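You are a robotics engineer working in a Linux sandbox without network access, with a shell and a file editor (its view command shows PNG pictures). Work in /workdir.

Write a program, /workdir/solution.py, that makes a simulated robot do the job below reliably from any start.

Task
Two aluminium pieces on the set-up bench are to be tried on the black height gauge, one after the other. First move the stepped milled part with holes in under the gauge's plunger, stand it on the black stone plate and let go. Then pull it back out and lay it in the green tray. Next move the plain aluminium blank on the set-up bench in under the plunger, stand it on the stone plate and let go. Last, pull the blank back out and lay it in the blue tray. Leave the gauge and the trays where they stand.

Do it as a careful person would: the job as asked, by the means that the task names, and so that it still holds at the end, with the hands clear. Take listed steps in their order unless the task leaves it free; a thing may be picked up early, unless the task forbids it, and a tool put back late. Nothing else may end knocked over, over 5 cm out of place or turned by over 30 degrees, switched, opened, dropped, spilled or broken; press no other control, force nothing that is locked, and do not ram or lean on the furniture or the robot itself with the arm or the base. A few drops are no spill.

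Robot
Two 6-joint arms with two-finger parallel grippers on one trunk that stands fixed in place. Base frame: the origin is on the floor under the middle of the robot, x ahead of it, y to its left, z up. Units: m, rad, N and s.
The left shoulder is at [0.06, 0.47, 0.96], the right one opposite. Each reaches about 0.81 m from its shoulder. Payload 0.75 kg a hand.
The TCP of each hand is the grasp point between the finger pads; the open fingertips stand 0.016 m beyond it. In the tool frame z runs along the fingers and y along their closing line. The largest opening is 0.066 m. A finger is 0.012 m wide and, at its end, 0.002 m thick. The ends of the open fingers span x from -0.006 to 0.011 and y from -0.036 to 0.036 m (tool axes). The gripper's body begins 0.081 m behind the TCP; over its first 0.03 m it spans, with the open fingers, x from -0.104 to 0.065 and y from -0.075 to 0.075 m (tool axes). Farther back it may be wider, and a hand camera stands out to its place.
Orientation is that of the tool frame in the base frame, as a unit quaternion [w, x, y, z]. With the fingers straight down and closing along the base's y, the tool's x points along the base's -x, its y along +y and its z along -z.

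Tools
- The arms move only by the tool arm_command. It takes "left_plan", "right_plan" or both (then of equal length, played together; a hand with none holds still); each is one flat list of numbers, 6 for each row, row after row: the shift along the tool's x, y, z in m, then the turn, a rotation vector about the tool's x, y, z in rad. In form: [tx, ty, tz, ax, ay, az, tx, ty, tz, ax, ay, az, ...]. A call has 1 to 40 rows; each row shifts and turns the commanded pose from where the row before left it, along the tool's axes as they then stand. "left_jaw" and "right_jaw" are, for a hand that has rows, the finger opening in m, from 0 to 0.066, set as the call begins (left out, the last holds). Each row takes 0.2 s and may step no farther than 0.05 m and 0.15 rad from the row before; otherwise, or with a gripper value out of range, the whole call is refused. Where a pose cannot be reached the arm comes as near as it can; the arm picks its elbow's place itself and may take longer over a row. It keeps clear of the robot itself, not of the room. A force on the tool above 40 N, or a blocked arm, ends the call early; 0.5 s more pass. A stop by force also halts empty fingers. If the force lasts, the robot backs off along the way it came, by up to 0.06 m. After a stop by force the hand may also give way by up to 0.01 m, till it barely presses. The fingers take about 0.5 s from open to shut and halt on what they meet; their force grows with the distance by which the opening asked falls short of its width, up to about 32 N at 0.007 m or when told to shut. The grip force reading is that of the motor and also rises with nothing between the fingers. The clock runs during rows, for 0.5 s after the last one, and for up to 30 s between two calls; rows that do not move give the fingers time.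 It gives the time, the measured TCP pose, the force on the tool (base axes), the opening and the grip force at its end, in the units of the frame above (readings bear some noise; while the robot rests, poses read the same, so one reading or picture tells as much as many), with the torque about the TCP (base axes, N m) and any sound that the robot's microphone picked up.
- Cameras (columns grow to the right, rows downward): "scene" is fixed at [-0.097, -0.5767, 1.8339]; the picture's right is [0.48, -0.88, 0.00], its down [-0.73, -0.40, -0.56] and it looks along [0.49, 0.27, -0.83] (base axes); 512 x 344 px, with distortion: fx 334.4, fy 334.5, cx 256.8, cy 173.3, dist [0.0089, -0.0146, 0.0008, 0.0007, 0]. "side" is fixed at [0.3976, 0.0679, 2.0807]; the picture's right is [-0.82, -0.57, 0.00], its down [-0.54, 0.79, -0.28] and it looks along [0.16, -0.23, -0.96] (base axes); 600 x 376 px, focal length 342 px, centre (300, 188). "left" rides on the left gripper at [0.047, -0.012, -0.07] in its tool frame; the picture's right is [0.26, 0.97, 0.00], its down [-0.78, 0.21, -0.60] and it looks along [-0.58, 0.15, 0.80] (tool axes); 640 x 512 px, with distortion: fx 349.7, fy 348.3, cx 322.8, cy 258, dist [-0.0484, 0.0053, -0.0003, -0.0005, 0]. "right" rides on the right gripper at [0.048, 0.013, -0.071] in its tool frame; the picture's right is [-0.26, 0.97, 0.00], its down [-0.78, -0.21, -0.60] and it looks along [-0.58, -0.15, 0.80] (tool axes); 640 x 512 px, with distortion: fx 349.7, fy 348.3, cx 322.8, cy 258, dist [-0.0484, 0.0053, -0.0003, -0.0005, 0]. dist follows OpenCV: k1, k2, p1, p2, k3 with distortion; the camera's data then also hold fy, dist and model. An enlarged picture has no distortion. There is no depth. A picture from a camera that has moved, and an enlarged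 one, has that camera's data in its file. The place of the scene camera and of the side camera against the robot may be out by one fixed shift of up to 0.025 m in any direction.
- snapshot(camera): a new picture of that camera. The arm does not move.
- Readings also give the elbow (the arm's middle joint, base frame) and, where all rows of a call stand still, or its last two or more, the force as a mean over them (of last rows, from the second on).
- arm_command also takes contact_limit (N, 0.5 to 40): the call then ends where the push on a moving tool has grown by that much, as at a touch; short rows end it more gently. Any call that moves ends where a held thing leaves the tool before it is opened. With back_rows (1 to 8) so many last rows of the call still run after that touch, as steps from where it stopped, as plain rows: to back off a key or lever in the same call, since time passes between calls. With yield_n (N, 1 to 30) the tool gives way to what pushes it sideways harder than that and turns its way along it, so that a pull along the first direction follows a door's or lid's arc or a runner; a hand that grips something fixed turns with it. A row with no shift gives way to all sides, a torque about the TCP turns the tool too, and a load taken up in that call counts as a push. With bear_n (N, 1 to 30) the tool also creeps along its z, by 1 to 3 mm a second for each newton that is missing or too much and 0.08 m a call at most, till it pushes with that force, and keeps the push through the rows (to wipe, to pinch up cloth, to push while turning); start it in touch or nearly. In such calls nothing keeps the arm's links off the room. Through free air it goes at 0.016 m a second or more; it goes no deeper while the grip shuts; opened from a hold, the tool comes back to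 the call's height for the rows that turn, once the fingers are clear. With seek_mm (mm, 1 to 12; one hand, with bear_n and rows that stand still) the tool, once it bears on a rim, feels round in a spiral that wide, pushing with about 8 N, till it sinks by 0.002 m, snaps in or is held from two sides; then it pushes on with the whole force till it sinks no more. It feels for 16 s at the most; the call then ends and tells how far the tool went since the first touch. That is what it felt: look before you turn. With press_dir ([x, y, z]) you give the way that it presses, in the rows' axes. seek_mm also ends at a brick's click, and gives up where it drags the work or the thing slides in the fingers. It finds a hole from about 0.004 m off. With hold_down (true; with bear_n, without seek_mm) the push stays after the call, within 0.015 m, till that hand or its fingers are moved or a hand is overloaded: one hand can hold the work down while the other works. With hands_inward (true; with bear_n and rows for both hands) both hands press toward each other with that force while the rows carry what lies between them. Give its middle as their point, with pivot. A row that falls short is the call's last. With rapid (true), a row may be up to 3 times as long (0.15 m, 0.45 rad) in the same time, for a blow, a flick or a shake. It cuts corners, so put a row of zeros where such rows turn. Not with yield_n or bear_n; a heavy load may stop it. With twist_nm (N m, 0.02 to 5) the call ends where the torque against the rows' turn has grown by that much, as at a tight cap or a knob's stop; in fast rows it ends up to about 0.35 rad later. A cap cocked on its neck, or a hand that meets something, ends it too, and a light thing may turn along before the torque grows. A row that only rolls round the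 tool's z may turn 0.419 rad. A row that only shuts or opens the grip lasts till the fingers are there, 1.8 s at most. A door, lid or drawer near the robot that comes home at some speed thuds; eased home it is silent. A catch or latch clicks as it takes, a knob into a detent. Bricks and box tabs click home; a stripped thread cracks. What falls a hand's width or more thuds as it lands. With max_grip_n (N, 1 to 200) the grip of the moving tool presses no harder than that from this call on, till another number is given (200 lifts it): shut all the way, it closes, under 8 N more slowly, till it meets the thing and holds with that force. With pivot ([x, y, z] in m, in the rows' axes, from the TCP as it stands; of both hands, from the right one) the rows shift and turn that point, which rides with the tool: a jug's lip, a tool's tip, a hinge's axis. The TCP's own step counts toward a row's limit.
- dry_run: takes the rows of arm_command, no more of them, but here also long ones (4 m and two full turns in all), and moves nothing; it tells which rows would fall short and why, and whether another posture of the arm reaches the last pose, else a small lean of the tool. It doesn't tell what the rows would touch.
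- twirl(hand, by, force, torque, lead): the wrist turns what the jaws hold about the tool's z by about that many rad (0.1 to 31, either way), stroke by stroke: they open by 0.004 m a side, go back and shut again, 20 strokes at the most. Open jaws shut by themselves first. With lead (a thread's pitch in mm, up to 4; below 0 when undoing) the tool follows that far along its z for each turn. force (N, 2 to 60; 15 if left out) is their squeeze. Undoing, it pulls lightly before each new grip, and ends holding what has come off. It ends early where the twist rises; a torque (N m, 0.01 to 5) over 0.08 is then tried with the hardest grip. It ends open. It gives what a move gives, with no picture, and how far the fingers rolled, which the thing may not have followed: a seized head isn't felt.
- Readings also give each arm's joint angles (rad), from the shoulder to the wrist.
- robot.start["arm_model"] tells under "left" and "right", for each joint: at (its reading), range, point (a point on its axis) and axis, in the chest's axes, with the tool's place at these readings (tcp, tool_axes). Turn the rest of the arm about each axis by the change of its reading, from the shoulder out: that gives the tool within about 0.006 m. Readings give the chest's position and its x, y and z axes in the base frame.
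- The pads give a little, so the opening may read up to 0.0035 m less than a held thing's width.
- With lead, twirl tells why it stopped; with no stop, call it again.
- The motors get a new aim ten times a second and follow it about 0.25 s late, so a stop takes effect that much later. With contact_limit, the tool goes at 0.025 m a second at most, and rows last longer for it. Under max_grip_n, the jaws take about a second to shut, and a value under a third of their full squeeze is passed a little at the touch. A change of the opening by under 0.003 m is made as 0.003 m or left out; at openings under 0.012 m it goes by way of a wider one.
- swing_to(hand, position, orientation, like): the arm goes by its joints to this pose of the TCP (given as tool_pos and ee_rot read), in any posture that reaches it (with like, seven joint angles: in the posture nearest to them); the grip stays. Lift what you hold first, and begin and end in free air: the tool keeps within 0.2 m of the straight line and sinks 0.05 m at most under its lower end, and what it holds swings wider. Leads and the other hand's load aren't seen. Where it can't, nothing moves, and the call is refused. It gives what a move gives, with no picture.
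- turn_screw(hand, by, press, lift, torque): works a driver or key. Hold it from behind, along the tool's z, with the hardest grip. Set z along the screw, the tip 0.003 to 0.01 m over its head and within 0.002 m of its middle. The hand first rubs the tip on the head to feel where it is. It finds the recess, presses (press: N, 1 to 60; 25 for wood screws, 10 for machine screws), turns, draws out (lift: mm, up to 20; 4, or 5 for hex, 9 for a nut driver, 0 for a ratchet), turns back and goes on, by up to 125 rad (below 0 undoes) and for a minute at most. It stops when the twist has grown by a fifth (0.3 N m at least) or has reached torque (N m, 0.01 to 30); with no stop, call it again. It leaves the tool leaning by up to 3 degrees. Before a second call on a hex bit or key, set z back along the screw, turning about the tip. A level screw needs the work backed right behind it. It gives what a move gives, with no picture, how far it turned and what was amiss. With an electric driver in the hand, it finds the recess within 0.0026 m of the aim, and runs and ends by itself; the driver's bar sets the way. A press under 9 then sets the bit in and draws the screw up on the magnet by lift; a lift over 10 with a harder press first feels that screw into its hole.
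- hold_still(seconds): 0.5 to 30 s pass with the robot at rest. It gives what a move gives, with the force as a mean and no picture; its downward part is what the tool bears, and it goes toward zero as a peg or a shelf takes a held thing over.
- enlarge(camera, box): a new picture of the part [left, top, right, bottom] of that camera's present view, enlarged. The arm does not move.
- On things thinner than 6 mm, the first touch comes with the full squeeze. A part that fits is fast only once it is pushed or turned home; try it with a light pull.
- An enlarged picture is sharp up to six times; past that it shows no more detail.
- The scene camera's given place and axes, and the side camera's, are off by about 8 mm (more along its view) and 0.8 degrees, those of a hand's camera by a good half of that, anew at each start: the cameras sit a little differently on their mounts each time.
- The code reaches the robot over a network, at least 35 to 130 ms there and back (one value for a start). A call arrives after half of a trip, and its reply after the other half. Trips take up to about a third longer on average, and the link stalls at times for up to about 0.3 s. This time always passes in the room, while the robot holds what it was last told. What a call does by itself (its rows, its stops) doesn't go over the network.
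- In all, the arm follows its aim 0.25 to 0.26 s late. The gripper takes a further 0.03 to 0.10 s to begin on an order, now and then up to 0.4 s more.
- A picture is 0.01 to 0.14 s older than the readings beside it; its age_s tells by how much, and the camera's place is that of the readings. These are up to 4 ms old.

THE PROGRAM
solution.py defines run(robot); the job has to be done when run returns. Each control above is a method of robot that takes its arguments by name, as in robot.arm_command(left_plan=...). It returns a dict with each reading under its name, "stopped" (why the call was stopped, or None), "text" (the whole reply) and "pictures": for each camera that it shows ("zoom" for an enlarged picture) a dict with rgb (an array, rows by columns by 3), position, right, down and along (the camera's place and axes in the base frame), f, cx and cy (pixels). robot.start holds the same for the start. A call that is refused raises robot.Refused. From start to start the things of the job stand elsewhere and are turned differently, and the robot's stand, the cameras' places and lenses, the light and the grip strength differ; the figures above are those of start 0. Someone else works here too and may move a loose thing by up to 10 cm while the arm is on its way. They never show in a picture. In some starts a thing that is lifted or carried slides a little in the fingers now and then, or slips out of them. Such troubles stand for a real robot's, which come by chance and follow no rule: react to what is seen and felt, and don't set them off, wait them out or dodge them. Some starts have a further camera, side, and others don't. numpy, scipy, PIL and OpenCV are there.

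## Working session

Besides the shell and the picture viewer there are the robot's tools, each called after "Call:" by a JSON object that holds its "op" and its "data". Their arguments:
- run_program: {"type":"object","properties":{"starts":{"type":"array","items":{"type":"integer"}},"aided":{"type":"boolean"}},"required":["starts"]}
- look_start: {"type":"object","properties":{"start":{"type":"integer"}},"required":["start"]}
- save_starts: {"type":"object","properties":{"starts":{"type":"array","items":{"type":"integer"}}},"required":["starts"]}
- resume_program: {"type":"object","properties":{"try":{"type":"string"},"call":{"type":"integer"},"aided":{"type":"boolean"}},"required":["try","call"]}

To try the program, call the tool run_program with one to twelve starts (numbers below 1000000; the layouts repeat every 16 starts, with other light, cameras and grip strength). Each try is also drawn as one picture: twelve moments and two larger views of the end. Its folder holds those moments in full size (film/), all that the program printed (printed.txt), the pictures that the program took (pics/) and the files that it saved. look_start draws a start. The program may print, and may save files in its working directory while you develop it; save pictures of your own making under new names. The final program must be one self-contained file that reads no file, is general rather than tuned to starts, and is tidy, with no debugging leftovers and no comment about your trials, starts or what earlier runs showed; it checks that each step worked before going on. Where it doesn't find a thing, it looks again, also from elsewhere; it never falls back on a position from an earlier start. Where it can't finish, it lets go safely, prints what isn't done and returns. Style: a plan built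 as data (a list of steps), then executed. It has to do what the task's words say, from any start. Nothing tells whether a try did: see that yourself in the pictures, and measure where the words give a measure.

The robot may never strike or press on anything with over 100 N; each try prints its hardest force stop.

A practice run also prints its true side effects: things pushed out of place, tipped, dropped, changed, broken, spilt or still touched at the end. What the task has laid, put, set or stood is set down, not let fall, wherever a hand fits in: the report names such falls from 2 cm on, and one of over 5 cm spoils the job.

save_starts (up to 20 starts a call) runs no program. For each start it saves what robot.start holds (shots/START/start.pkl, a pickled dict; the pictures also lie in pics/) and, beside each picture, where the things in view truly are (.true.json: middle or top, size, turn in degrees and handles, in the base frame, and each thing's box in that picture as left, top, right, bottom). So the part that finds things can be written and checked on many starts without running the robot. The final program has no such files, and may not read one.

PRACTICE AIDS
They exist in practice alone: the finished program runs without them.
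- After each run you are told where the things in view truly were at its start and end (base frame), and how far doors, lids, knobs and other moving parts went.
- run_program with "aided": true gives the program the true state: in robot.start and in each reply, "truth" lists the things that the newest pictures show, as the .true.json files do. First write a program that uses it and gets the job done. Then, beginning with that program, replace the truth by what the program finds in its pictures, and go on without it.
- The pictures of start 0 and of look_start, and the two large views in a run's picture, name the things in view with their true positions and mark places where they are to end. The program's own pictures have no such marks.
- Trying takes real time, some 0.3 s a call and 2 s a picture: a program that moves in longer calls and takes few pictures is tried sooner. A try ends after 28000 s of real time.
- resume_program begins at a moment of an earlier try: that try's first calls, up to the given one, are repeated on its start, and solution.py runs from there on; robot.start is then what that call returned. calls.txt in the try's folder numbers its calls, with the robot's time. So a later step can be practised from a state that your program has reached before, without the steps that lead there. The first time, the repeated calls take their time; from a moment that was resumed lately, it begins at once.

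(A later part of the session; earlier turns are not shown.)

```bash
cd /workdir && cat src/g_job.py
```

```text
# --------------------------------------------------------------------------
# The job
# --------------------------------------------------------------------------

PLATE_YAWS = span(-67.5, 105, 7.5) * DEGREE
TIPPING_COST = 15.0  # tipping a piece in under the plunger is for where the left hand cannot lift that
DRAGGING_COST = 15.0  # dragging a piece is for where no good grip reaches it
TILES = np.column_stack(combinations(WORK_MIDDLE[0], span(-0.8, 0.6, 0.2), BENCH))  # spots that a search looks at


class Job:
    """The steps of the job. Each says whether a look has shown it to be done."""

    def __init__(self, robot):
        self.gauge = Gauge()
        self.things = {thing.name: thing for thing in (
            Tray("blue tray", 2), self.gauge, Tray("green tray", 1), milled_part(), blank())}
        self.map = Map(list(self.things.values()))
        self.cameras = [FixedCamera(robot, name, self.map) for name in ("scene", "side")
                        if name in robot.start["pictures"]]
        self.arms = self.right, self.left = [Arm(robot, side, self.map) for side in ("right", "left")]
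        self.acquainted = set()

    # Steps

    def get_ready(self):
        """Swing each arm ahead by its waist alone, which takes it out of any doorway, and bring it to rest."""
        for arm in self.arms:
            for joints in (arm.joints * (0, 1, 1, 1, 1, 1), resting(arm)):
                arm.follow(joints[None], 0.04, learn=False)
            arm.anchor()
        return True

    def survey(self):
        pictures = {}
        for thing in self.things.values():
            if thing.pose is None:
                self.find(thing, pictures)
        return True

    def stand_on_plate(self, piece, tray):
        """Stand the piece before the plunger, turned so that it can be slid in and pulled out again."""
        self.get_bearings(self.right)
        goals = self.plunger_goals(piece, tray)
        starts = self.gauge.pose @ upright((-0.05, -0.042, PLATE_TOP), PLATE_YAWS)
        costs = np.minimum([self.helped_entry(piece, start, goals).cost for start in starts], 60.0)
        if costs.min() > TIPPING_COST:
            costs = np.minimum(costs, [self.tipped_entry(piece, start, goals).cost for start in starts])
        self.carry(piece, lambda: self.plate_goals(piece, self.right, costs))
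        return self.stands_on(piece, self.gauge)

    def slide_under(self, piece, tray):
        """Slide the piece in while the left hand holds the plunger up; where that cannot be done, tip it in."""
        def plan(entry):
            return entry(piece, piece.pose, self.plunger_goals(piece, tray))

        arm = self.right
        if not self.is_under_plunger(piece):
            helped, tipped = plan(self.helped_entry).cost, plan(self.tipped_entry).cost
            if not self.stands_on(piece, self.gauge) or np.isinf(min(helped, tipped)):
                self.stand_on_plate(piece, tray)
                raise Setback(f"the {piece.name} had to be stood before the plunger again")
            if helped < tipped:
                self.lift_plunger()
            arm = self.move(piece, lambda: plan(self.helped_entry if helped < tipped else self.tipped_entry)).arm or arm
            self.let_go()
        self.look_at(arm, piece)
        return self.is_under_plunger(piece)

    def pull_out(self, piece, tray):
        """Slide the piece out, if possible toward the arm that is to carry it on."""
        def plan():
            for user in (carrier, self.other(carrier)):
                goals = self.unblocked(piece, *self.plate_goals(piece, user))
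                motion = self.best_motion(piece, piece.pose, goals, False)
                if motion.cost < 25:
                    return motion
            return best_of(self.detours(piece))

        arm = carrier = self.carrier(tray)
        if not self.is_clear_of_plunger(piece):
            arm = self.move(piece, plan).arm or arm
        self.look_at(arm, piece)
        return self.is_clear_of_plunger(piece)

    def lay(self, piece, tray):
        """Carry the piece to the tray; from where no one arm can do that, by way of the plate."""
        if not (self.is_clear_of_plunger(piece) or self.pull_out(piece, tray)):
            return False
        self.look_at(self.carrier(tray), tray, 0.22)
        direct = self.best_motion(piece, piece.pose, self.tray_goals(piece, tray))
        if direct.arm is None and not self.stands_on(piece, self.gauge):
            self.carry(piece, lambda: self.plate_goals(piece, self.carrier(tray)))
        self.carry(piece, lambda: self.tray_goals(piece, tray))
        self.look_at(self.carrier(tray), tray, 0.22)
        return self.stands_on(piece, tray)

    def stand_clear(self):
        for arm in self.arms:
            self.rest(arm)
        return True

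    # Where the pieces are, and where they may go

    @staticmethod
    def stands_on(piece, stand):
        if isinstance(stand, Tray):
            return stand.margin(apply(piece.pose, piece.points)).min() > 0.0
        return stand.margin(piece.place) > 0.004

    def is_under_plunger(self, piece):
        return piece.gap_to(self.gauge.place, piece.pose) < -0.005

    def is_clear_of_plunger(self, piece):
        return piece.gap_to(self.gauge.place, piece.pose) > 0.008

    def nearest_arm(self, body):
        return min(self.arms, key=lambda arm: arm.distance(body.place))

    def other(self, arm):
        return self.left if arm is self.right else self.right

    def carrier(self, tray):
        """The arm that takes a piece from the gauge to the tray."""
        return self.nearest_arm(tray if self.left.distance(self.gauge.place) < 0.8 else self.gauge)

    def plunger_goals(self, piece, tray):
        """Poses of the piece under the plunger, best if central and if it is easy to pull out again."""
        yaw, short = combinations(span(-60, 85, 5) * DEGREE, span(0.0, piece.length / 2 - 0.012, 0.006))
        goals = self.gauge.pose @ upright(UP * PLATE_TOP - short[:, None] * level(yaw), yaw)
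        pulls = [holds(self.carrier(tray), piece, goal, False, [self.gauge])[1].min(initial=np.inf) for goal in goals]
        return least(goals[:, None], pulls + (short / 0.01) ** 2, len(goals))

    def plate_goals(self, piece, arm, yaw_costs=np.zeros(len(PLATE_YAWS))):
        """Poses on the plate that are clear of the plunger, toward the arm's side."""
        x, y, turns = combinations(span(-0.06, -0.02, 0.008), span(-0.05, 0.06, 0.008), range(len(PLATE_YAWS)))
        goals = self.gauge.pose @ upright(np.c_[x, y, np.full(len(x), PLATE_TOP)], PLATE_YAWS[turns])
        places = goals[:, :3, 3]
        beyond = arm.distance(places) - min(arm.distance(self.gauge.place) - 0.06, 0.71)
        costs = (np.maximum(0.028 - self.gauge.margin(places), 0) / 0.009) ** 2 + (beyond / 0.02) ** 2
        return free_goals(piece, goals, costs + yaw_costs[turns], self.map.placed(but=piece))

    def tray_goals(self, piece, tray):
        x, y, yaws = combinations(span(-0.075, 0.075, 0.025), span(-0.066, 0.066, 0.022), span(0, 165, 15) * DEGREE)
        goals = tray.pose @ upright(np.c_[x, y, np.full(len(x), TRAY_FLOOR)], yaws)
        return free_goals(piece, goals, (x ** 2 + y ** 2) / 0.05 ** 2, self.map.placed(but=piece))

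    def handy_goals(self, piece, arm, turns):
        """Poses close to the piece's, on its level, that point better at the arm or lie at an easier distance from it."""
        def awkwardness(poses):
            swing = wrapped(bearing(poses[..., 0]) - bearing(poses[..., :3, 3] - arm.chain.shoulder), np.pi)
            return (swing / 0.44) ** 2 + ((arm.distance(poses[..., :3, 3]) - 0.63 + 0.04 * np.abs(swing)) / 0.04) ** 2

        x, y, yaws = combinations(span(-0.08, 0.08, 0.02), span(-0.08, 0.08, 0.02), turns)
        goals = piece.pose @ upright(np.c_[x, y, np.zeros(len(x))], yaws)
        places = goals[:, :3, 3]
        costs = awkwardness(goals) + (x ** 2 + y ** 2) / 0.08 ** 2
        usable = self.map.is_level(places, 0.018) & (self.map.floor(places) == self.map.floor(piece.place))
        costs[~usable | (costs > awkwardness(piece.pose) - 0.3)] = np.inf
        return self.unblocked(piece, *free_goals(piece, goals, costs, self.map.placed(but=piece)))

    def unblocked(self, piece, routes, costs):
        """Those of the goals that the piece can get to without meeting a plunger that hangs beside it."""
        if self.is_under_plunger(piece) or len(routes) == 0:
            return routes, costs
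        changes = difference(routes[:, 0], piece.pose)
        changes[:, 5] = wrapped(changes[:, 5], np.pi)
        gaps = [piece.gap_to(self.gauge.place, nudged(piece.pose, share * changes)) for share in span(0.0, 1.0, 0.05)]
        room = np.min(gaps, axis=0) - min(gaps[0][0] - 0.004, 0.004)
        return least(routes, costs + cramp(room, 0.008), len(routes))

    def righting_goals(self, piece):
        """Poses in the nearest tray, tipped on an edge: best those from which the piece comes to stand."""
        trays = [thing for thing in self.map.bodies if isinstance(thing, Tray)]
        tray = min(trays, key=lambda tray: np.linalg.norm(tray.place - piece.place))
        angles = np.outer((1, -1), (0, 15, 30, 42, 90, 105, 138, 150, 165, 180)).ravel() * DEGREE
        attitudes = frame(np.vstack([turn(AHEAD, angles), turn(LEFT, angles)])) @ frame(position=-piece.middle)
        attitudes = shifted(attitudes, -np.outer(apply(attitudes, piece.points)[..., 2].min(1), UP))
        x, y, yaws = combinations((-0.045, 0.0, 0.045), (-0.04, 0.04), span(0, 165, 15) * DEGREE)
        spots = tray.pose @ upright(np.c_[x, y, np.full(len(x), TRAY_FLOOR)], yaws)
        goals = (spots[:, None] @ attitudes).reshape(-1, 4, 4)
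        goals = np.concatenate([goals, goals @ upright(np.zeros(3), np.pi)])
        leans = piece.lean(goals) / DEGREE
        others = [body for body in self.map.placed(but=piece) if body is not tray]
        costs = np.where(leans < 45, (leans / 20) ** 2, 40 + leans / 5)
        return goals, costs + cramp(clearance(piece.points, shifted(goals, UP * 0.03), others), 0.03)

    def helped_entry(self, piece, pose, goals):
        """The right hand's best Motion in under the plunger, with the left hand holding that up."""
        hold = self.left.pose if self.left.held else plunger_hold(self.left, self.gauge, [self.gauge])
        if hold is None:
            return Motion()
        return plan_motion(self.right, piece, pose, *goals, False, [self.gauge, hand_body("left", KNOB_WIDTH, hold)])

    def tipped_entry(self, piece, pose, goals):
        """The best Motion in under the plunger for one hand alone."""
        routes, costs = tipping_routes(piece, pose, *goals, self.gauge)
        arm = self.nearest_arm(self.gauge)
        return plan_motion(arm, piece, pose, routes, costs + TIPPING_COST, False, self.obstacles(arm, piece))

    def best_motion(self, piece, pose, goals, lifting=True):
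        """The best Motion of either arm from pose to one of the goals. A lifted piece has to have a free way."""
        motions = [plan_motion(arm, piece, pose, *goals, lifting, self.obstacles(arm, piece)) for arm in self.arms]
        for motion in sorted(motions, key=lambda motion: motion.cost):
            if motion.manner != LIFT or carrying_way(motion.arm, piece, squared(motion.hold), pose @ motion.hold,
                                                     motion.way[-1], self.obstacles(motion.arm, piece)) is not None:
                return motion
        return Motion()

    def detours(self, piece):
        """Motions that make a piece handier for one arm or the other: gripped where that can be done, else dragged."""
        motions = []
        for user in (arm for arm in self.arms if arm.distance(piece.place) < 0.92):
            goals = self.handy_goals(piece, user, span(-90, 75, 15) * DEGREE)
            motions.append(best_of(self.best_motion(piece, piece.pose, goals, lifting) for lifting in (True, False)))
            goals, costs = self.handy_goals(piece, user, 0.0)
            motions.append(best_of(plan_drag(arm, piece, goals, costs + DRAGGING_COST, self.obstacles(arm, piece))
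                                   for arm in self.arms))
        return [motion for motion in motions if motion.arm]

    # Looking

    def fixed_fits(self, body, tiles, pictures):
        """Seek the body on each tile with the fixed cameras; what looks like it is judged in a picture of its own."""
        for camera in self.cameras:
            for tile in tiles:
                key = camera, tile[1]
                if key not in pictures:
                    pictures[key] = camera.enlarged(tile, 0.2)
                fit = pictures[key] and self.map.search(camera.view(pictures[key]), body, tile, 0.14)
                if fit and merit(fit, body) > SEEN:
                    picture = camera.enlarged(apply(fit.placed[body], body.middle), max(body.radius + 0.04, 0.15))
                    yield picture and self.map.search(camera.view(picture), body, fit.placed[body][:3, 3], 0.03)

    def hand_fits(self, body, tiles):
        """Seek the body on each tile with the hand that is nearer to it."""
        for tile in tiles:
            arm = min(self.arms, key=lambda arm: arm.distance(tile))
            joints = viewpoint(arm, tile, 0.25 + body.radius, self.obstacles(arm))
            if joints is not None:
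                self.travel(arm, joints)
                yield self.map.search(arm.view(), body, tile, 0.16)

    def find(self, body, pictures=None):
        """Search the whole bench for a body, with the fixed cameras and, where they leave doubt, with the hands."""
        def tiles():
            guesses = [best.placed[body]] if best else [body.pose, *self.map.placed().values()]
            near = next((pose[:3, 3] for pose in guesses if pose is not None), TILES.mean(0))
            return sorted(TILES, key=lambda tile: np.linalg.norm(tile - near))

        def weigh(fits, enough):
            nonlocal best, score
            for fit in filter(None, fits):
                if merit(fit, body) > score:
                    best, score = fit, merit(fit, body)
                if score > enough:
                    return

        self.stand_clear()
        self.map.misses[body] += [] if body.pose is None else [body.place]
        best, score = None, SEEN + 0.04
        weigh(self.fixed_fits(body, tiles(), {} if pictures is None else pictures), max(body.sure, CERTAIN))
        if score < SURE:
            weigh(self.hand_fits(body, tiles()), SURE)
        if best is None:
            self.map.misses[body].clear()
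            raise Setback(f"the {body.name} is not to be found")
        self.map.adopt(best, body)
        if isinstance(body, Piece):
            self.map.loosen(body, body.doubt(0.015, 0.1))

    def find_fallen(self, piece):
        """Find a piece that may lie any way up near its place, by what all the cameras show of it together."""
        self.stand_clear()
        pictures = {camera: camera.enlarged(piece.place, 0.14) for camera in self.cameras}
        looks = [self.map.look(camera.view(picture), piece) for camera, picture in pictures.items() if picture]
        arm = self.nearest_arm(piece)
        for arm, distance in ((self.other(arm), 0.22), (arm, 0.22), (arm, 0.15)):
            joints = viewpoint(arm, piece.place + UP * 0.02, distance, self.obstacles(arm))
            if joints is not None:
                self.get_bearings(arm)
                self.travel(arm, joints)
                looks.append(self.map.look(self.hand_view(arm), piece))
        if not (looks and self.map.search_fallen(looks, piece, 0.1)):
            self.find(piece)
        piece.fallen = False

    def hand_view(self, arm):
        view = arm.view()
        view.screens = {hand: hand.pose for hand in self.obstacles(arm) if hand not in self.map.bodies}
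        return view

    def glance(self, arm):
        """Where a hand has brought a piece near the gauge, let the gauge show where that hand is."""
        if self.gauge.margin(arm.pose[:3, 3]) > -0.04:
            fit = self.map.fit(self.hand_view(arm), {self.gauge: self.gauge.pose})
            if fit.overall - fit.strain > SURE:
                self.map.learn(fit)

    def look_at(self, arm, body, distance=0.14):
        """Have the arm's camera see a body: close up, then from farther off, then where a search finds it."""
        self.get_bearings(arm)
        if isinstance(body, Piece):
            self.map.loosen(body, body.doubt(0.004, 0.03), keep=1.0)
        for attempt in range(6):
            if attempt == 2 and isinstance(body, Piece):
                self.find_fallen(body)
                if body.is_tilted:
                    raise Setback(f"the {body.name} has fallen over")
            elif attempt in (2, 4):
                self.find(body)
            point = body.place + UP * (PLUNGER_TIP if body is self.gauge else 0.02)
            joints = viewpoint(arm, point, distance + 0.07 * (attempt % 2), self.obstacles(arm))
            if joints is None:
                raise Setback(f"the {body.name} is out of the {arm.side} hand's sight")
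            self.travel(arm, joints)
            if self.map.sight(self.hand_view(arm), body, 0.12):
                return
        raise Setback(f"the {body.name} is not where it seemed to be")

    def get_bearings(self, arm):
        """Before an arm first goes near anything, it looks at the gauge to learn how far its readings are off."""
        if arm not in self.acquainted:
            self.acquainted.add(arm)
            self.look_at(arm, self.gauge, 0.25)
            self.look_at(arm, self.gauge, 0.16)

    # Moving

    def obstacles(self, arm, but=None):
        """What an arm has to keep clear of. The other hand is at rest unless it holds something."""
        other = self.other(arm)
        return list(self.map.placed(but)) + [hand_body(other.side, other.gap, other.pose)] * bool(other.held)

    def rest(self, arm):
        if not arm.held and np.abs(arm.joints - resting(arm)).max() > 0.2:
            arm.follow(travelling_way(arm, resting(arm), self.obstacles(arm)), 0.04, learn=False)

    def travel(self, arm, joints):
        self.rest(self.other(arm))
        arm.follow(travelling_way(arm, joints, self.obstacles(arm)), 0.04, learn=False)

    def come_near(self, arm, pose, body, looks=0):
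        """Bring the hand just short of a pose at the body, and say whether the body shows there, unmoved.

        The more looks from farther off have found it there, the less clearly it has to show.
        """
        before = body.pose
        self.travel(arm, arm.joints_for(backed(pose, STAND_OFF)))
        arm.reach(backed(pose, LOOKOUT), 0.004)
        seen = self.map.sight(self.hand_view(arm), body, 0.05, SEEN - 0.06 * looks)
        if seen and separation(body.pose, before) < 0.008:
            return True
        self.look_at(arm, body)
        return False

    @staticmethod
    def close_on(arm, pose, body, width, force):
        """Go in to the pose and shut the fingers; their opening has to show the width of the body."""
        arm.reach(backed(pose, 0.035), 0.002)
        arm.reach(pose)
        hold = inverse(body.pose) @ arm.pose
        arm.held = Held(body, squared(hold) if isinstance(body, Piece) and not body.is_tilted else hold, width)
        arm.jaw(0.0, force)
        if abs(arm.gap - width) > 0.0065:
            raise Setback(f"the {arm.side} hand has not got the {body.name}")

    def move(self, piece, plan):
        """Look at the piece, grip it, carry out the Motion that plan() gives then, let go, and return that Motion."""
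        self.look_at(plan().arm or self.nearest_arm(piece), piece)
        for looks in range(4):
            motion = plan()
            if motion.arm is None:
                return motion
            if not self.come_near(motion.arm, piece.pose @ motion.hold, piece, looks):
                continue
            if motion.manner == DRAG:
                self.drag(motion.arm, piece, piece.pose @ motion.hold, motion.way[-1])
            else:
                self.close_on(motion.arm, piece.pose @ motion.hold, piece, motion.width, 200.0)
                (self.lift_over if motion.manner == LIFT else self.slide)(motion.arm, motion.way)
                self.set_down(motion.arm)
            return motion
        raise Setback(f"the {piece.name} does not keep its place")

    def slide(self, arm, way):
        """Slide the held piece along the way, with an early glance at the gauge. A stretched arm leans on it."""
        piece = arm.held.body
        way = [partway(arm.pose, way[0], 0.5), way[0]] if len(way) == 1 else way
        for i, pose in enumerate(way, 1):
            lifted = apply(pose @ inverse(arm.held.hold), piece.points)[:, 2].min() > piece.place[2] + 0.004
            stretched = min(arm.joints[2], arm.joints_for(pose)[2]) < 0.8
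            arm.bias *= lifted == (arm.load > 0)
            arm.load = piece.mass if lifted else -0.3 if stretched else -0.1
            arm.line(pose, 0.008, learn=False)
            if i == 1:
                self.glance(arm)
            goal = pose if lifted else shifted(pose, UP * (arm.pose - pose)[2, 3])
            arm.settle(goal, 0.002, 3 if i == len(way) else 1)

    def lift_over(self, arm, way):
        """Lift the held piece and bring it to just above the end of the way."""
        piece = arm.held.body
        route = carrying_way(arm, piece, arm.held.hold, arm.pose, way[-1], self.obstacles(arm, piece))
        if route is None:
            raise Setback(f"there is no free way for the {piece.name}")
        arm.load = piece.mass
        arm.reach(arm.pose_at(route[0]), 0.003)
        for part in np.array_split(route[1:], len(route) // 7 + 1):
            arm.follow(part, 0.016)
        self.glance(arm)
        arm.reach(shifted(way[-1], UP * 0.006), 0.0025)

    def drag(self, arm, piece, above, end):
        """From above the piece, bear down with shut fingers on its far edge, draw it along, and take the hand off."""
        arm.jaw(0.0, 10.0)
        try:
            arm.reach(above, 0.003)
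            arm.load = -0.9
            arm.line(shifted(above, -UP * HOOK_DEPTH), 0.006, learn=False)
            arm.line(end, 0.006, learn=False)
            piece.pose = shifted(piece.pose, (arm.pose - above)[:3, 3] * (1, 1, 0))
        finally:
            self.map.loosen(piece, piece.doubt(0.01, 0.2), keep=1.0)
            arm.load = 0.0
            arm.line(shifted(arm.pose, UP * HOOK_DEPTH), 0.006, learn=False)
            arm.line(backed(arm.pose, STAND_OFF - 0.01))
            arm.jaw(OPEN)

    def carry(self, piece, goals):
        """Carry the piece to one of goals(); where that is hard or cannot be done, first to a handier pose."""
        def plan():
            nonlocal direct
            wanted = goals()
            direct = self.best_motion(piece, piece.pose, wanted)
            if direct.cost < wanted[1].min(initial=np.inf) + 6:
                return direct
            options = [(motion.cost + min(self.best_motion(piece, motion.goal, wanted).cost, 100) + 3 * moves, motion)
                       for motion in self.detours(piece)]
            return min([(direct.cost, direct), *options], key=lambda option: option[0])[1]

        direct = None
        for moves in range(5):
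            motion = self.move(piece, plan)
            if motion.arm is None:
                break
            self.look_at(motion.arm, piece)
            if motion is direct:
                return
        raise Setback(f"the {piece.name} lies where no hand can carry it from")

    def note_place(self, arm, doubt):
        """Put the held piece on the map, upright on what is under it, and say how high above that it is."""
        piece = arm.held.body
        pose = arm.pose @ inverse(arm.held.hold)
        middle = apply(pose, piece.middle)
        piece.fallen |= piece.is_tilted
        piece.pose = upright(np.r_[middle[:2], self.map.floor(middle)], bearing(pose[:, 0]))
        self.map.loosen(piece, piece.doubt(doubt, 14 * doubt), keep=1.0)
        return (apply(pose, piece.points)[:, 2].min() if piece.fallen else pose[2, 3]) - piece.place[2]

    def set_down(self, arm):
        """Lower the held piece onto what is under it, let go, and draw the hand back."""
        arm.line(shifted(arm.pose, -UP * (self.note_place(arm, 0.006) + 0.004)), 0.006, learn=False)
        self.release(arm)

    def put_by(self, arm):
        """Bring the held piece, upright, over the nearest level spot that has room for it, and set it down."""
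        piece, steps = arm.held.body, span(-0.08, 0.08, 0.01)
        height = max(self.note_place(arm, 0.0), 0.0) + piece.place[2]
        places = piece.place + np.column_stack(combinations(steps, steps, 0.0))
        costs = np.linalg.norm(places - piece.place, axis=1) / 0.003
        places[:, 2] = self.map.floor(places)
        costs[~self.map.is_level(places, 0.012) | (places[:, 2] > height)] = np.inf
        goals = free_goals(piece, upright(places, piece.yaw), costs, self.map.placed(but=piece))[0]
        if len(goals) and not piece.fallen:
            arm.line(shifted(goals[0, 0], UP * (height - goals[0, 0, 2, 3])) @ arm.held.hold, 0.008)
        self.set_down(arm)

    @staticmethod
    def release(arm):
        arm.jaw(OPEN)
        arm.held, arm.load, arm.bias = None, 0.0, np.zeros((2, 6))
        arm.line(backed(arm.pose, 0.03), 0.01)
        arm.line(backed(arm.pose, STAND_OFF - 0.03))

    def lift_plunger(self):
        """Have the left hand take the plunger by its knob and hold it above the height of the pieces."""
        arm, gauge = self.left, self.gauge
        self.look_at(arm, gauge, 0.16)
        for looks in range(3):
            hold = plunger_hold(arm, gauge, self.obstacles(arm))
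            if hold is None:
                raise Setback("the plunger is out of the left hand's reach")
            grip = inverse(gauge.pose) @ hold
            if self.come_near(arm, hold, gauge, looks):
                self.close_on(arm, gauge.pose @ grip, gauge, KNOB_WIDTH, 14.0)
                arm.line(shifted(arm.pose, UP * PLUNGER_RISE), 0.006)
                arm.settle(shifted(gauge.pose @ arm.held.hold, UP * PLUNGER_RISE), 0.003)
                return
        raise Setback("the gauge does not show clearly")

    def lower_plunger(self):
        """Ease the plunger down till it all but rests, on a piece if one is under it, and let go."""
        arm = self.left
        tops = [PLATE_TOP + body.height for body in self.map.placed()
                if isinstance(body, Piece) and self.is_under_plunger(body)]
        rise = max(tops + [PLUNGER_TIP]) - PLUNGER_TIP + 0.003
        arm.line(shifted(self.gauge.pose @ arm.held.hold, UP * rise), 0.005, learn=False)
        self.release(arm)

    def let_go(self):
        """Set down whatever the hands still hold."""
        for arm in self.arms:
            if arm.held and arm.held.body is self.gauge:
                self.lower_plunger()
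            elif arm.held and abs(arm.gap - arm.held.width) < 0.0065:
                self.put_by(arm)
            elif arm.held:
                self.note_place(arm, 0.02)
                arm.held.body.fallen = True
                self.release(arm)
        return True

    def set_right(self, piece):
        """Find where a fallen piece has come to rest; unless it stands, turn it upright, if need be in stages."""
        def plan():
            goals = self.righting_goals(piece)
            return best_of(plan_righting(arm, piece, *goals, self.obstacles(arm, piece)) for arm in self.arms)

        for _ in range(4):
            if piece.fallen:
                self.find_fallen(piece)
            if not piece.is_tilted:
                return True
            if self.move(piece, plan).arm is None:
                raise Setback(f"there is no way to grip the fallen {piece.name}")
        return False

    def recover(self):
        """Put in order what a setback has left behind."""
        return self.let_go() and all(self.set_right(body) for body in self.map.placed() if isinstance(body, Piece))


Step = namedtuple("Step", "words action things")

PLAN = [
    Step("bring the arms to rest", Job.get_ready, ()),
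    Step("find the gauge, the trays and the pieces", Job.survey, ()),
    Step("stand the milled part on the stone plate", Job.stand_on_plate, ("milled part", "green tray")),
    Step("move the milled part in under the plunger and let go", Job.slide_under, ("milled part", "green tray")),
    Step("pull the milled part back out", Job.pull_out, ("milled part", "green tray")),
    Step("lay the milled part in the green tray", Job.lay, ("milled part", "green tray")),
    Step("stand the blank on the stone plate", Job.stand_on_plate, ("blank", "blue tray")),
    Step("move the blank in under the plunger and let go", Job.slide_under, ("blank", "blue tray")),
    Step("pull the blank back out", Job.pull_out, ("blank", "blue tray")),
    Step("lay the blank in the blue tray", Job.lay, ("blank", "blue tray")),
    Step("take the hands clear", Job.stand_clear, ()),
]
TRIES = 5


def attempt(action, *arguments):
    """Run an action, and say whether it worked."""
    try:
        return action(*arguments)
    except Setback as setback:
        print("Setback:", setback)
        return False


def run(robot):
    """Carry out the plan. Where a step keeps failing, let go, take the hands clear and say what is not done."""
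    job = Job(robot)
    for number, step in enumerate(PLAN):
        things = [job.things[name] for name in step.things]
        if any(attempt(job.recover) and attempt(step.action, job, *things) for _ in range(TRIES)):
            print("Done:", step.words)
        else:
            any(attempt(job.let_go) for _ in range(TRIES))
            attempt(job.stand_clear)
            print("Not done:", "; ".join(left.words for left in PLAN[number:-1]))
            return
```

```bash
cd /workdir && cat src/a_geometry.py src/f_plan.py
```

```text
"""Try two aluminium pieces on the height gauge, one after the other, and lay each in its tray.

The things are found by fitting their shapes to the edges in the pictures, and the same fits show where the hands
truly are. The plunger hangs lower than the pieces are tall, so each piece is first stood on the stone plate beside
it, and then slid in while the left hand holds the plunger up. Where that hand cannot reach, the piece is tipped so
that it raises the plunger by itself. A piece that slips out of the fingers is looked for and stood upright again.

PLAN, at the end, lists the steps. run() carries them out, and tries a step again until a look shows it to be done.
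"""
from collections import namedtuple
from contextlib import suppress

import cv2
import numpy as np
from scipy.linalg import block_diag
from scipy.spatial.transform import Rotation

# --------------------------------------------------------------------------
# Frames: 4 x 4 matrices, singly or in stacks
# --------------------------------------------------------------------------

AHEAD, LEFT, UP = np.eye(3)
DEGREE = np.pi / 180
inverse = np.linalg.inv


def frame(rotation=np.eye(3), position=np.zeros(3)):
    result = np.zeros(np.broadcast_shapes(np.shape(rotation)[:-2], np.shape(position)[:-1]) + (4, 4))
    result[..., :3, :3], result[..., :3, 3], result[..., 3, 3] = rotation, position, 1.0
    return result


def turn_vector(rotation):
    return Rotation.from_matrix(rotation).as_rotvec()


def turn(axis, angle):
    across = np.cross(np.eye(3), axis)
    angle = np.asarray(angle)[..., None, None]
    return np.eye(3) + np.sin(angle) * across + (1 - np.cos(angle)) * (across @ across)


def apply(pose, points):
    moved = np.atleast_2d(points) @ np.swapaxes(pose[..., :3, :3], -1, -2) + pose[..., None, :3, 3]
    return moved[..., 0, :] if np.ndim(points) == 1 else moved


def shifted(pose, shift):
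    return frame(pose[..., :3, :3], pose[..., :3, 3] + shift)


def backed(pose, distance):
    """The tool's pose drawn back along its fingers."""
    return shifted(pose, -distance * pose[..., :3, 2])


def nudged(pose, change):
    """The pose shifted by the first three numbers of change, and turned on the spot by the last three."""
    rotation = Rotation.from_rotvec(change[..., 3:]).as_matrix()
    return frame(rotation @ pose[..., :3, :3], pose[..., :3, 3] + change[..., :3])


def difference(pose, origin):
    """The change that nudges origin onto pose."""
    rotation = pose[..., :3, :3] @ np.swapaxes(origin[..., :3, :3], -1, -2)
    return np.concatenate([pose[..., :3, 3] - origin[..., :3, 3], turn_vector(rotation)], axis=-1)


def partway(start, end, share):
    return nudged(start, share * difference(end, start))


def separation(pose, origin, radius=0.1):
    """About how far a point that is radius away from a pose moves between the two."""
    change = difference(pose, origin)
    return np.linalg.norm(np.r_[change[:3], change[3:] * radius])


def level(heading):
    return turn(UP, heading)[..., 0]


def bearing(vector):
    return np.arctan2(vector[..., 1], vector[..., 0])


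def tilt_of(pose):
    return np.arccos(np.clip(pose[..., 2, 2], -1.0, 1.0))


def wrapped(angle, period=2 * np.pi):
    return (angle + period / 2) % period - period / 2


def upright(position, yaw):
    return frame(turn(UP, yaw), position)


def tool_pose(position, heading, dip):
    """Fingers pointing along heading and down by dip, closing on a level line."""
    return frame(turn(UP, heading) @ turn(LEFT, np.pi / 2 + dip), position)


def straight(start, end, step):
    """Evenly spaced poses on the straight way from start to end, both included."""
    count = int(separation(end, start, 0.2) / step) + 2
    return partway(start, end, np.linspace(0, 1, count)[:, None])


def combinations(*values):
    return [column.ravel() for column in np.meshgrid(*values, indexing="ij")]


def span(low, high, step):
    return np.arange(low, high + step / 2, step)


class Chain:
    """Kinematics of one arm. Its joints: waist, lean, bend of the elbow, and roll, pitch and twist of the wrist."""

    def __init__(self, model, chest):
        shoulder, elbow, wrist = (np.array(model["point"][i]) for i in (1, 3, 5))
        self.shoulder = shoulder + chest
        self.upper = np.linalg.norm(elbow - shoulder)
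        self.fore = np.linalg.norm(wrist - elbow)
        self.hand = np.linalg.norm(model["tcp"] - wrist)

    def pose(self, joints):
        waist, lean, bend, roll, pitch, twist = np.moveaxis(joints, -1, 0)
        upper = turn(UP, waist) @ turn(LEFT, lean)
        fore = upper @ turn(LEFT, bend)
        hand = fore @ turn(UP, roll) @ turn(LEFT, pitch) @ turn(UP, twist)
        return frame(hand, self.shoulder + (upper * self.upper + fore * self.fore + hand * self.hand)[..., 2])

    def joints(self, pose, least_bend=0.0):
        """Joints for a pose, elbow up; out of reach, those that stretch toward it with the least bend."""
        wrist = backed(pose, self.hand)[..., :3, 3] - self.shoulder
        cosine = ((wrist ** 2).sum(-1) - self.upper ** 2 - self.fore ** 2) / (2 * self.upper * self.fore)
        waist, bend = bearing(wrist), np.arccos(np.clip(cosine, -1.0, np.cos(least_bend)))
        lean = (np.arctan2(np.hypot(wrist[..., 0], wrist[..., 1]), wrist[..., 2])
                - np.arctan2(self.fore * np.sin(bend), self.upper + self.fore * np.cos(bend)))
        rest = turn(LEFT, -lean - bend) @ turn(UP, -waist) @ pose[..., :3, :3]
        return np.stack([waist, lean, bend, bearing(rest[..., 2]), np.arccos(np.clip(rest[..., 2, 2], -1.0, 1.0)),
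                         np.arctan2(rest[..., 2, 1], -rest[..., 2, 0])], axis=-1)

    def leant(self, joints, lean):
        """The joints with at least that lean; the hand keeps its height and its attitude, and moves outward."""
        old, new, slope = joints[..., 1], np.maximum(joints[..., 1], lean), joints[..., 1] + joints[..., 2]
        rise = np.clip(np.cos(slope) + (np.cos(old) - np.cos(new)) * self.upper / self.fore, -1.0, 1.0)
        out = self.upper * (np.sin(new) - np.sin(old)) + self.fore * (np.sin(np.arccos(rise)) - np.sin(slope))
        return self.joints(shifted(self.pose(joints), out[..., None] * level(joints[..., 0])))


# --------------------------------------------------------------------------
# Choosing grips and ways
# --------------------------------------------------------------------------

STAND_OFF = 0.075  # how far back along its fingers a hand begins an approach
LOOKOUT = 0.048  # how far back it takes its last look
HOOK_DEPTH = 0.016  # how far it comes down to hook a piece
PLUNGER_RISE = 0.024
LIFT, SLIDE, DRAG = "lift", "slide", "drag"
Motion = namedtuple("Motion", "cost arm manner hold width way goal", defaults=(np.inf,) + (None,) * 6)


def clearance(points, poses, obstacles):
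    """For each pose, how far the points that it carries stay from the obstacles and from the bench."""
    moved = apply(poses, points)
    return np.min([moved[..., 2] - BENCH] + [body.distance(moved) for body in obstacles], axis=0).min(-1)


def cramp(room, wanted=0.014):
    """A cost that grows as room gets scarce."""
    return np.where(room < 0.003, np.inf, (np.maximum(wanted - room, 0) / 0.005) ** 2)


def least(things, costs, count):
    """At most that many of the things, those of least finite cost, and their costs."""
    best = np.argsort(costs)[:min(np.isfinite(costs).sum(), count)]
    return things[best], costs[best]


def cheapest(costs, surcharge):
    """The least total of a cost and its surcharge, and its index; surcharges are worked out only as needed."""
    order = least(np.arange(len(costs)), costs, 8000)[0]
    best = np.inf, 0
    for first in range(0, len(order), 200):
        batch = order[first:first + 200]
        if costs[batch[0]] >= best[0]:
            break
        totals = costs[batch] + surcharge(batch)
        best = min(best, (totals.min(), batch[totals.argmin()]))
    return best


def pad_pose(point, heading, dip):
    """The tool's pose that has the fingers touch at the point."""
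    return tool_pose(point, heading, dip) @ inverse(PAD)


def squared(hold):
    """A hold of a piece once the shutting fingers have turned the piece square to them."""
    pad = (hold @ PAD)[..., :3, 3]
    return upright(pad, -wrapped(bearing(hold[..., 1]), np.pi / 2)) @ shifted(hold, -pad)


def leaving_effort(arm, poses):
    """The effort of drawing the hand back along its fingers from the poses; its last part need not be exact."""
    return 0.3 * arm.effort(backed(poses, 0.025)) + 0.2 * arm.effort(backed(poses, STAND_OFF), least_bend=0.3)


def approach_effort(arm, poses, load=0.0):
    return arm.effort(poses, load) + leaving_effort(arm, poses)


def approach_room(arm, poses, obstacles):
    return clearance(arm.points, np.array([poses, backed(poses, 0.035)]), obstacles).min(0)


def holds(arm, piece, pose, lifting, obstacles):
    """The arm's best holds of a piece at that pose, and their costs. One that is only slid may be held off centre."""
    quarters = (0, 1, 2, 3) if piece.length < OPEN - 0.009 else (0, 2)
    skews = span(-15, 15, 7.5) if lifting or pose[2, 3] < BENCH + PLATE_TOP / 2 else [0.0]
    dips = (20, 25, 30, 35, 40, 45, 50, 57, 65, 73, 81, 88) if lifting else span(16, 46, 2.5)
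    quarter, skew, dip, back = combinations(quarters, skews, dips, span(0.0, 0.033, 0.0055))
    across = quarter % 2 == 1
    points = UP * (piece.height - 0.011) - back[:, None] * level(quarter * np.pi / 2)
    grips = pad_pose(points, quarter * np.pi / 2 + skew * DEGREE, dip * DEGREE)
    costs = (skew / 9) ** 2 + across + (back / (0.007 if lifting else 0.022)) ** 2 + ((dip - 55) / 50) ** 2
    costs += approach_effort(arm, pose @ grips, piece.mass * lifting)
    costs[(back > np.where(across, piece.width, piece.length) / 2 - 0.005) | (across & (skew != 0))] = np.inf
    grips, costs = least(grips, costs, 400)
    return least(grips, costs + cramp(approach_room(arm, pose @ grips, obstacles)), 90)


def plan_motion(arm, piece, pose, routes, route_costs, lifting, obstacles):
    """The arm's best Motion to bring a piece from pose along one of the routes. Lifted, it may land a bit tilted.

    A route is a row of poses of the piece. The Motion's hold is the tool's pose in the piece's frame, width is the
    opening that this takes, and way holds the tool's poses along the route.
    """
    grips, grip_costs = holds(arm, piece, pose, lifting, obstacles)
    routes = np.concatenate([routes, routes @ upright(np.zeros(3), np.pi)])
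    tilts = np.array([0.0, -5.0, 5.0, -10.0, 10.0] if lifting else [0.0])
    tilted = squared(grips) @ (PAD @ frame(turn(LEFT, tilts * DEGREE)) @ inverse(PAD))[:, None]
    ways = routes[:, None, None] @ tilted[:, :, None]
    yawing = wrapped(bearing(routes[:, -1, :, 0]) - bearing(pose[:, 0]))
    first = arm.joints_for(pose @ grips)
    changes = arm.joints_for(ways) - first[:, None]
    rolling, raising = np.abs(changes[..., 3::2]).max((-1, -2)), np.maximum(-changes[..., -1, 1], 0) * lifting
    costs = np.tile(route_costs, 2)[:, None, None] + (tilts[:, None] / 7) ** 2 + grip_costs
    costs += arm.effort(ways, piece.mass * (lifting or routes.shape[1] > 1)).max(-1)
    costs += np.minimum(arm.overstrain(first, piece.mass) / 0.2, raising / 0.015) ** 2
    costs += (yawing[:, None, None] ** 2 + (rolling / 1.5) ** 4) * (0.2 if lifting else 2.0)
    across = np.abs(grips[:, 1, 1]) < 0.7
    if routes.shape[1] > 1:
        costs[..., across] = np.inf
    ways, shut = ways.reshape(-1, *routes.shape[1:]), hand_points(arm.side, piece.width)
    skirt = piece.raised[piece.raised[:, 2] == piece.raised[:, 2].min()]

    def surcharge(batch):
        way, grip = ways[batch], grips[batch % len(grips)]
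        rooms = [approach_room(arm, way[:, -1], obstacles), clearance(shut, way, obstacles).min(1)]
        for share in () if lifting else (0.0, 0.35, 0.7):
            passing = partway(pose @ grip, way[:, 0], share)
            rooms.append(clearance(shut, passing, obstacles))
            rooms.append(clearance(skirt, passing @ inverse(squared(grip)), obstacles) + 0.014 * (1 - share))
        return leaving_effort(arm, way[:, -1]) + cramp(np.min(rooms, axis=0))

    cost, best = cheapest(costs.ravel(), surcharge)
    if np.isinf(cost):
        return Motion()
    route, _, grip = np.unravel_index(best, costs.shape)
    width = piece.length if across[grip] else piece.width
    return Motion(cost, arm, LIFT if lifting else SLIDE, grips[grip], width, ways[best], routes[route, -1])


def hooks(arm, piece, obstacles):
    """The arm's best poses for hooking its shut fingers over the far edge of a piece's top, and their costs."""
    aside, swing, dip, roll = combinations(span(-0.012, 0.012, 0.006), span(-40, 40, 8), span(26, 61, 5),
                                           span(-165, 180, 15))
    heading = bearing(piece.place - arm.chain.shoulder) + swing * DEGREE - piece.yaw
    way, start = level(heading), aside[:, None] * level(heading + np.pi / 2) + UP * piece.height
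    runs = ((piece.length / 2, piece.width / 2) - start[:, :2] * np.sign(way[:, :2])) / (np.abs(way[:, :2]) + 1e-9)
    squareness = np.abs(way[np.arange(len(way)), runs.argmin(1)])
    attitudes = tool_pose(np.zeros(3), heading, dip * DEGREE) @ frame(turn(UP, roll * DEGREE))
    slope = apply(attitudes, finger_edges(0.0, ((0, 3), (1, 4), (2, 5)), 1.0)[:, 3:6])[..., 2].min(1) / 0.058
    tips = start + way * (runs.min(1, keepdims=True) + 0.012) - np.outer(0.012 * slope, UP)
    poses = piece.pose @ shifted(attitudes, tips) @ inverse(FINGERTIP)
    costs = (aside / 0.009) ** 2 + (roll / 100) ** 2 + ((slope - 0.6) / 0.2) ** 2 + (1 - squareness) / 0.08
    costs[(slope < 0.22) | (np.ptp(runs, axis=1) < 0.006)] = np.inf
    poses, costs = least(poses, costs + approach_effort(arm, poses), 3000)
    above = shifted(poses, UP * HOOK_DEPTH)
    rooms = [clearance(arm.points, backed(above, LOOKOUT), [*obstacles, piece])]
    rooms += [clearance(hand_points(arm.side, 0.0), pose, obstacles) for pose in (poses, above)]
    return least(poses, costs + cramp(np.min(rooms, axis=0)), 90)


def plan_drag(arm, piece, goals, goal_costs, obstacles):
    """The arm's best Motion to hook a piece and draw it back to one of the goals, without turning it."""
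    starts, costs = hooks(arm, piece, obstacles)
    grips, shut = inverse(piece.pose) @ starts, hand_points(arm.side, 0.0)
    ends = goals @ grips
    askew = wrapped(bearing(piece.place - goals[..., :3, 3]) - bearing(starts[..., 2]))
    costs = goal_costs[:, None] + costs + arm.effort(ends) + np.where(np.abs(askew) < 0.8, (askew / 0.25) ** 2, np.inf)
    ends = ends.reshape(-1, 4, 4)

    def surcharge(batch):
        start, end = starts[batch % len(starts)], ends[batch]
        rooms = [clearance(shut, partway(start, end, share), obstacles) for share in span(0.25, 1.0, 0.25)]
        return cramp(np.min([*rooms, clearance(arm.points, backed(end, STAND_OFF), obstacles)], axis=0))

    cost, best = cheapest(costs.ravel(), surcharge)
    if np.isinf(cost):
        return Motion()
    goal, grip = divmod(best, len(grips))
    return Motion(cost, arm, DRAG, shifted(grips[grip], UP * HOOK_DEPTH), 0.0, ends[best, None], goals[goal, 0])


def loose_holds(arm, piece, obstacles):
    """The arm's best holds of a fallen piece, across any two of its faces and from any side; their costs and widths."""
    grips, costs, widths = [], [], []
    for solid in np.unique([piece.solids[0], block(piece.width, piece.length, 0.0, piece.height)], axis=0):
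        for axis in np.flatnonzero((solid[3:6] > 0.01) & (2 * solid[3:6] < OPEN - 0.009)):
            steps, room = span(-0.015, 0.015, 0.005), np.maximum(solid[3:6] - 0.007, 0.0) * (np.arange(3) != axis)
            pads = np.column_stack(combinations(steps, steps, steps)) + piece.middle
            pads = np.unique(np.clip(pads, solid[:3] - room, solid[:3] + room), axis=0)
            square = np.roll(np.eye(3), axis - 1, axis=0)
            attitudes = np.array([square, square @ turn(UP, np.pi)])[:, None] @ turn(LEFT, span(0, 350, 10) * DEGREE)
            grips.append((frame(attitudes, pads[:, None, None]) @ inverse(PAD)).reshape(-1, 4, 4))
            levers = np.linalg.norm(np.delete(pads - piece.middle, axis, axis=1), axis=1)
            costs.append(np.repeat((levers * piece.mass / 0.0025) ** 2, 72))
            widths.append(np.full(72 * len(pads), 2 * solid[3 + axis]))
    grips, costs, widths = map(np.concatenate, (grips, costs, widths))
    poses = piece.pose @ grips
    costs += approach_effort(arm, poses, piece.mass) + np.where(poses[:, 2, 2] < -0.2, 0.0, np.inf)
    order, costs = least(np.arange(len(grips)), costs, 900)
    for width in np.unique(widths):
        alike = widths[order] == width
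        fingers = apply(grips[order[alike]], hand_points(arm.side, width + 0.008))
        costs[alike] += cramp(distance_to(piece.solids, fingers).min(1), 0.0)
    order, costs = least(order, costs + cramp(approach_room(arm, poses[order], obstacles)), 120)
    return grips[order], costs, widths[order]


def plan_righting(arm, piece, goals, goal_costs, obstacles):
    """The arm's best Motion to lift a fallen piece and turn it to one of the goals."""
    grips, grip_costs, widths = loose_holds(arm, piece, obstacles)
    ends = goals[:, None] @ grips
    rolling = np.abs(arm.joints_for(ends) - arm.joints_for(piece.pose @ grips))[..., 3::2].max(-1)
    costs = goal_costs[:, None] + grip_costs + arm.effort(ends, piece.mass) + (rolling / 1.5) ** 2
    costs[ends[..., 2, 2] > -0.3] = np.inf
    ends = ends.reshape(-1, 4, 4)

    def surcharge(batch):
        start, end = piece.pose @ grips[batch % len(grips)], ends[batch]
        passing = [arm.effort(shifted(partway(start, end, share), UP * 0.07)) for share in span(0.0, 0.9, 0.1)]
        return np.max(passing, axis=0) + leaving_effort(arm, end) + cramp(approach_room(arm, end, obstacles))

    cost, best = cheapest(costs.ravel(), surcharge)
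    if np.isinf(cost):
        return Motion()
    goal, grip = divmod(best, len(grips))
    return Motion(cost, arm, LIFT, grips[grip], widths[grip], ends[best, None], goals[goal])


def best_of(motions):
    return min(motions, key=lambda motion: motion.cost, default=Motion())


def tipping_routes(piece, pose, goals, costs, gauge):
    """Routes from pose to the goals on which a piece lifts the plunger by itself, and their costs."""
    leans, beyond, lifts = np.transpose([(0, -15, 0), *piece.tipping, (0, 1000 * piece.width / 2, 0)])
    pivots = frame(position=-np.outer(np.sign(leans), LEFT) * piece.solids[0, 4])
    route, mirror = frame(turn(AHEAD, -leans * DEGREE)) @ pivots, np.diag([1.0, -1.0, 1.0, 1.0])
    route[:, 1, 3] += beyond / 1000 - apply(route, (0.0, piece.width / 2, piece.height))[:, 1]
    route[:, 2, 3] += lifts / 1000
    route[0, 0, 3] = -piece.length / 2 - 0.01
    routes = np.concatenate([goals @ route, goals @ mirror @ route @ mirror])
    firsts = routes[:, 0, :3, 3]
    lead_in = shifted(pose, np.array([0.3, 0.6])[:, None, None] * (firsts - pose[:3, 3]))
    room = clearance(piece.raised, lead_in, [gauge]).min(0)
    costs = np.tile(costs, 2) + cramp(room, 0.01) + (np.linalg.norm(firsts - pose[:3, 3], axis=1) / 0.05) ** 2
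    return least(routes, costs, 60)


def free_goals(piece, goals, costs, obstacles):
    """The best of the goals where the piece has room to stand, as routes of one pose, and their costs."""
    return least(goals[:, None], costs + cramp(clearance(piece.raised, goals, obstacles)), 300)


def carrying_way(arm, piece, hold, start, end, obstacles):
    """Joints from above start to above end that keep the hand and its piece low but clear; None if there are none.

    The way bows toward the robot to pass what is tall, and dips the hand to keep the wrist from straightening.
    Where the load is too much for the shoulder, the elbow does the lifting.
    """
    points, first = np.vstack([arm.points, apply(inverse(hold), piece.points)]), arm.joints_for(start)
    lifts, line = span(0.012, 0.08, 0.004), straight(start, end, 0.012)
    steps = np.arange(len(line))
    middle = np.sin(steps / steps[-1] * np.pi).clip(0) ** 0.6
    lean = min(first[1], arm.joints_for(end)[1]) if arm.overstrain(first, piece.mass) else -np.pi
    best = np.inf, None
    for extra, bow, dip in sorted((20 * bow + dip / 15, bow, dip) for bow in span(0, 0.1, 0.02) for dip in (0, 9, 18)):
        if extra >= best[0]:
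            break
        way = shifted(line @ frame(turn(LEFT, dip * DEGREE * middle)), -np.outer(middle, AHEAD * bow))
        joints = arm.chain.leant(arm.joints_for(shifted(way[:, None], np.outer(lifts, UP))), lean)
        poses = arm.pose_at(joints)
        room = np.minimum(clearance(points, poses, obstacles), 0.019)
        lowest = (room >= room.max(1, keepdims=True) - 0.002).argmax(1)
        chosen = steps, (lowest - 2 * (np.abs(steps[:, None] - steps) - 1).clip(0)).max(1)
        cost = extra + cramp(room[chosen].min(), 0.017) + 0.5 * arm.effort(poses[chosen], piece.mass).mean()
        if cost < best[0]:
            best = cost, joints[chosen]
    return best[1]


def drawn_back(arm, joints):
    """Joints that have the hand steeper, higher and nearer the shoulder."""
    pose = arm.pose_at(joints)
    position = pose[:3, 3] + UP * 0.06 - 0.08 * level(joints[0])
    heading = joints[0] + 0.6 * wrapped(bearing(pose[:, 1]) - np.pi / 2 - joints[0])
    return arm.joints_for(tool_pose(position, heading, 60 * DEGREE), least_bend=0.5)


def resting(arm):
    return arm.chain.joints(tool_pose(arm.chain.shoulder + (0.3, 0.0, 0.15), 0.0, 75 * DEGREE))


def leg(arm, start, end):
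    """Joints from start to end, with the hand going straight where the arm can do that smoothly."""
    joints = arm.joints_for(straight(arm.pose_at(start), arm.pose_at(end), 0.01))
    smooth = np.abs(np.diff(joints, axis=0)).max() < 0.25 and joints[:, 4].min() > arm.LOW[4]
    return joints if smooth else np.linspace(start, end, 30)


def travelling_way(arm, goal, obstacles):
    """Joints on a way to the goal for an empty hand, with as few detours as leave room enough."""
    leave, enter = drawn_back(arm, arm.joints), drawn_back(arm, goal)
    wanted = min(0.028, clearance(arm.points, arm.pose_at(np.array([arm.joints, goal])), obstacles).min() - 0.003)
    best = -np.inf, None
    for stops in ([], [leave], [enter], [leave, enter], [leave, drawn_back(arm, leave), drawn_back(arm, enter), enter],
                  [leave, resting(arm), enter]):
        route = np.vstack([leg(arm, start, end) for start, end in zip([arm.joints, *stops], [*stops, goal])])
        room = clearance(arm.points, arm.pose_at(route), obstacles).min()
        if room >= wanted:
            return route
        best = max(best, (room, route), key=lambda way: way[0])
    if best[0] < min(0.008, wanted - 0.002):
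        raise Setback(f"there is no free way for the {arm.side} hand")
    return best[1]


def viewpoint(arm, point, distance, obstacles):
    """Joints from which the hand's camera has the point in plain view, about that far ahead of the fingers."""
    swing, dip, extra = combinations((0, -12, 12, -25, 25), span(35, 75, 5), span(0.0, 0.15, 0.025))
    poses = tool_pose(point, bearing(point - arm.chain.shoulder) + swing * DEGREE, dip * DEGREE)
    poses = poses @ frame(position=np.outer(distance + extra, (0.22, 0.0, -1.0)))
    costs = arm.effort(poses) + (swing / 25) ** 2 + ((dip - 60) / 15) ** 2 + extra / 0.04
    cost, best = cheapest(costs, lambda batch: cramp(clearance(arm.points, poses[batch], obstacles), 0.035))
    return arm.joints_for(poses[best]) if np.isfinite(cost) else None


def plunger_hold(arm, gauge, obstacles):
    """A pose that grips the plunger by its knob and from which it can be lifted; None if there is none."""
    heading, dip = combinations(span(-60, 60, 4), span(2, 38, 4))
    poses = backed(pad_pose(gauge.place + UP * KNOB_HEIGHT, heading * DEGREE, dip * DEGREE), -0.002)
    ends = np.array([poses, shifted(poses, UP * PLUNGER_RISE)])
    costs = approach_effort(arm, ends).mean(0) + (dip / 40) ** 2
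    cost, best = cheapest(costs, lambda batch: cramp(approach_room(arm, ends[:, batch], obstacles).min(0), 0.018))
    return poses[best] if np.isfinite(cost) else None
```

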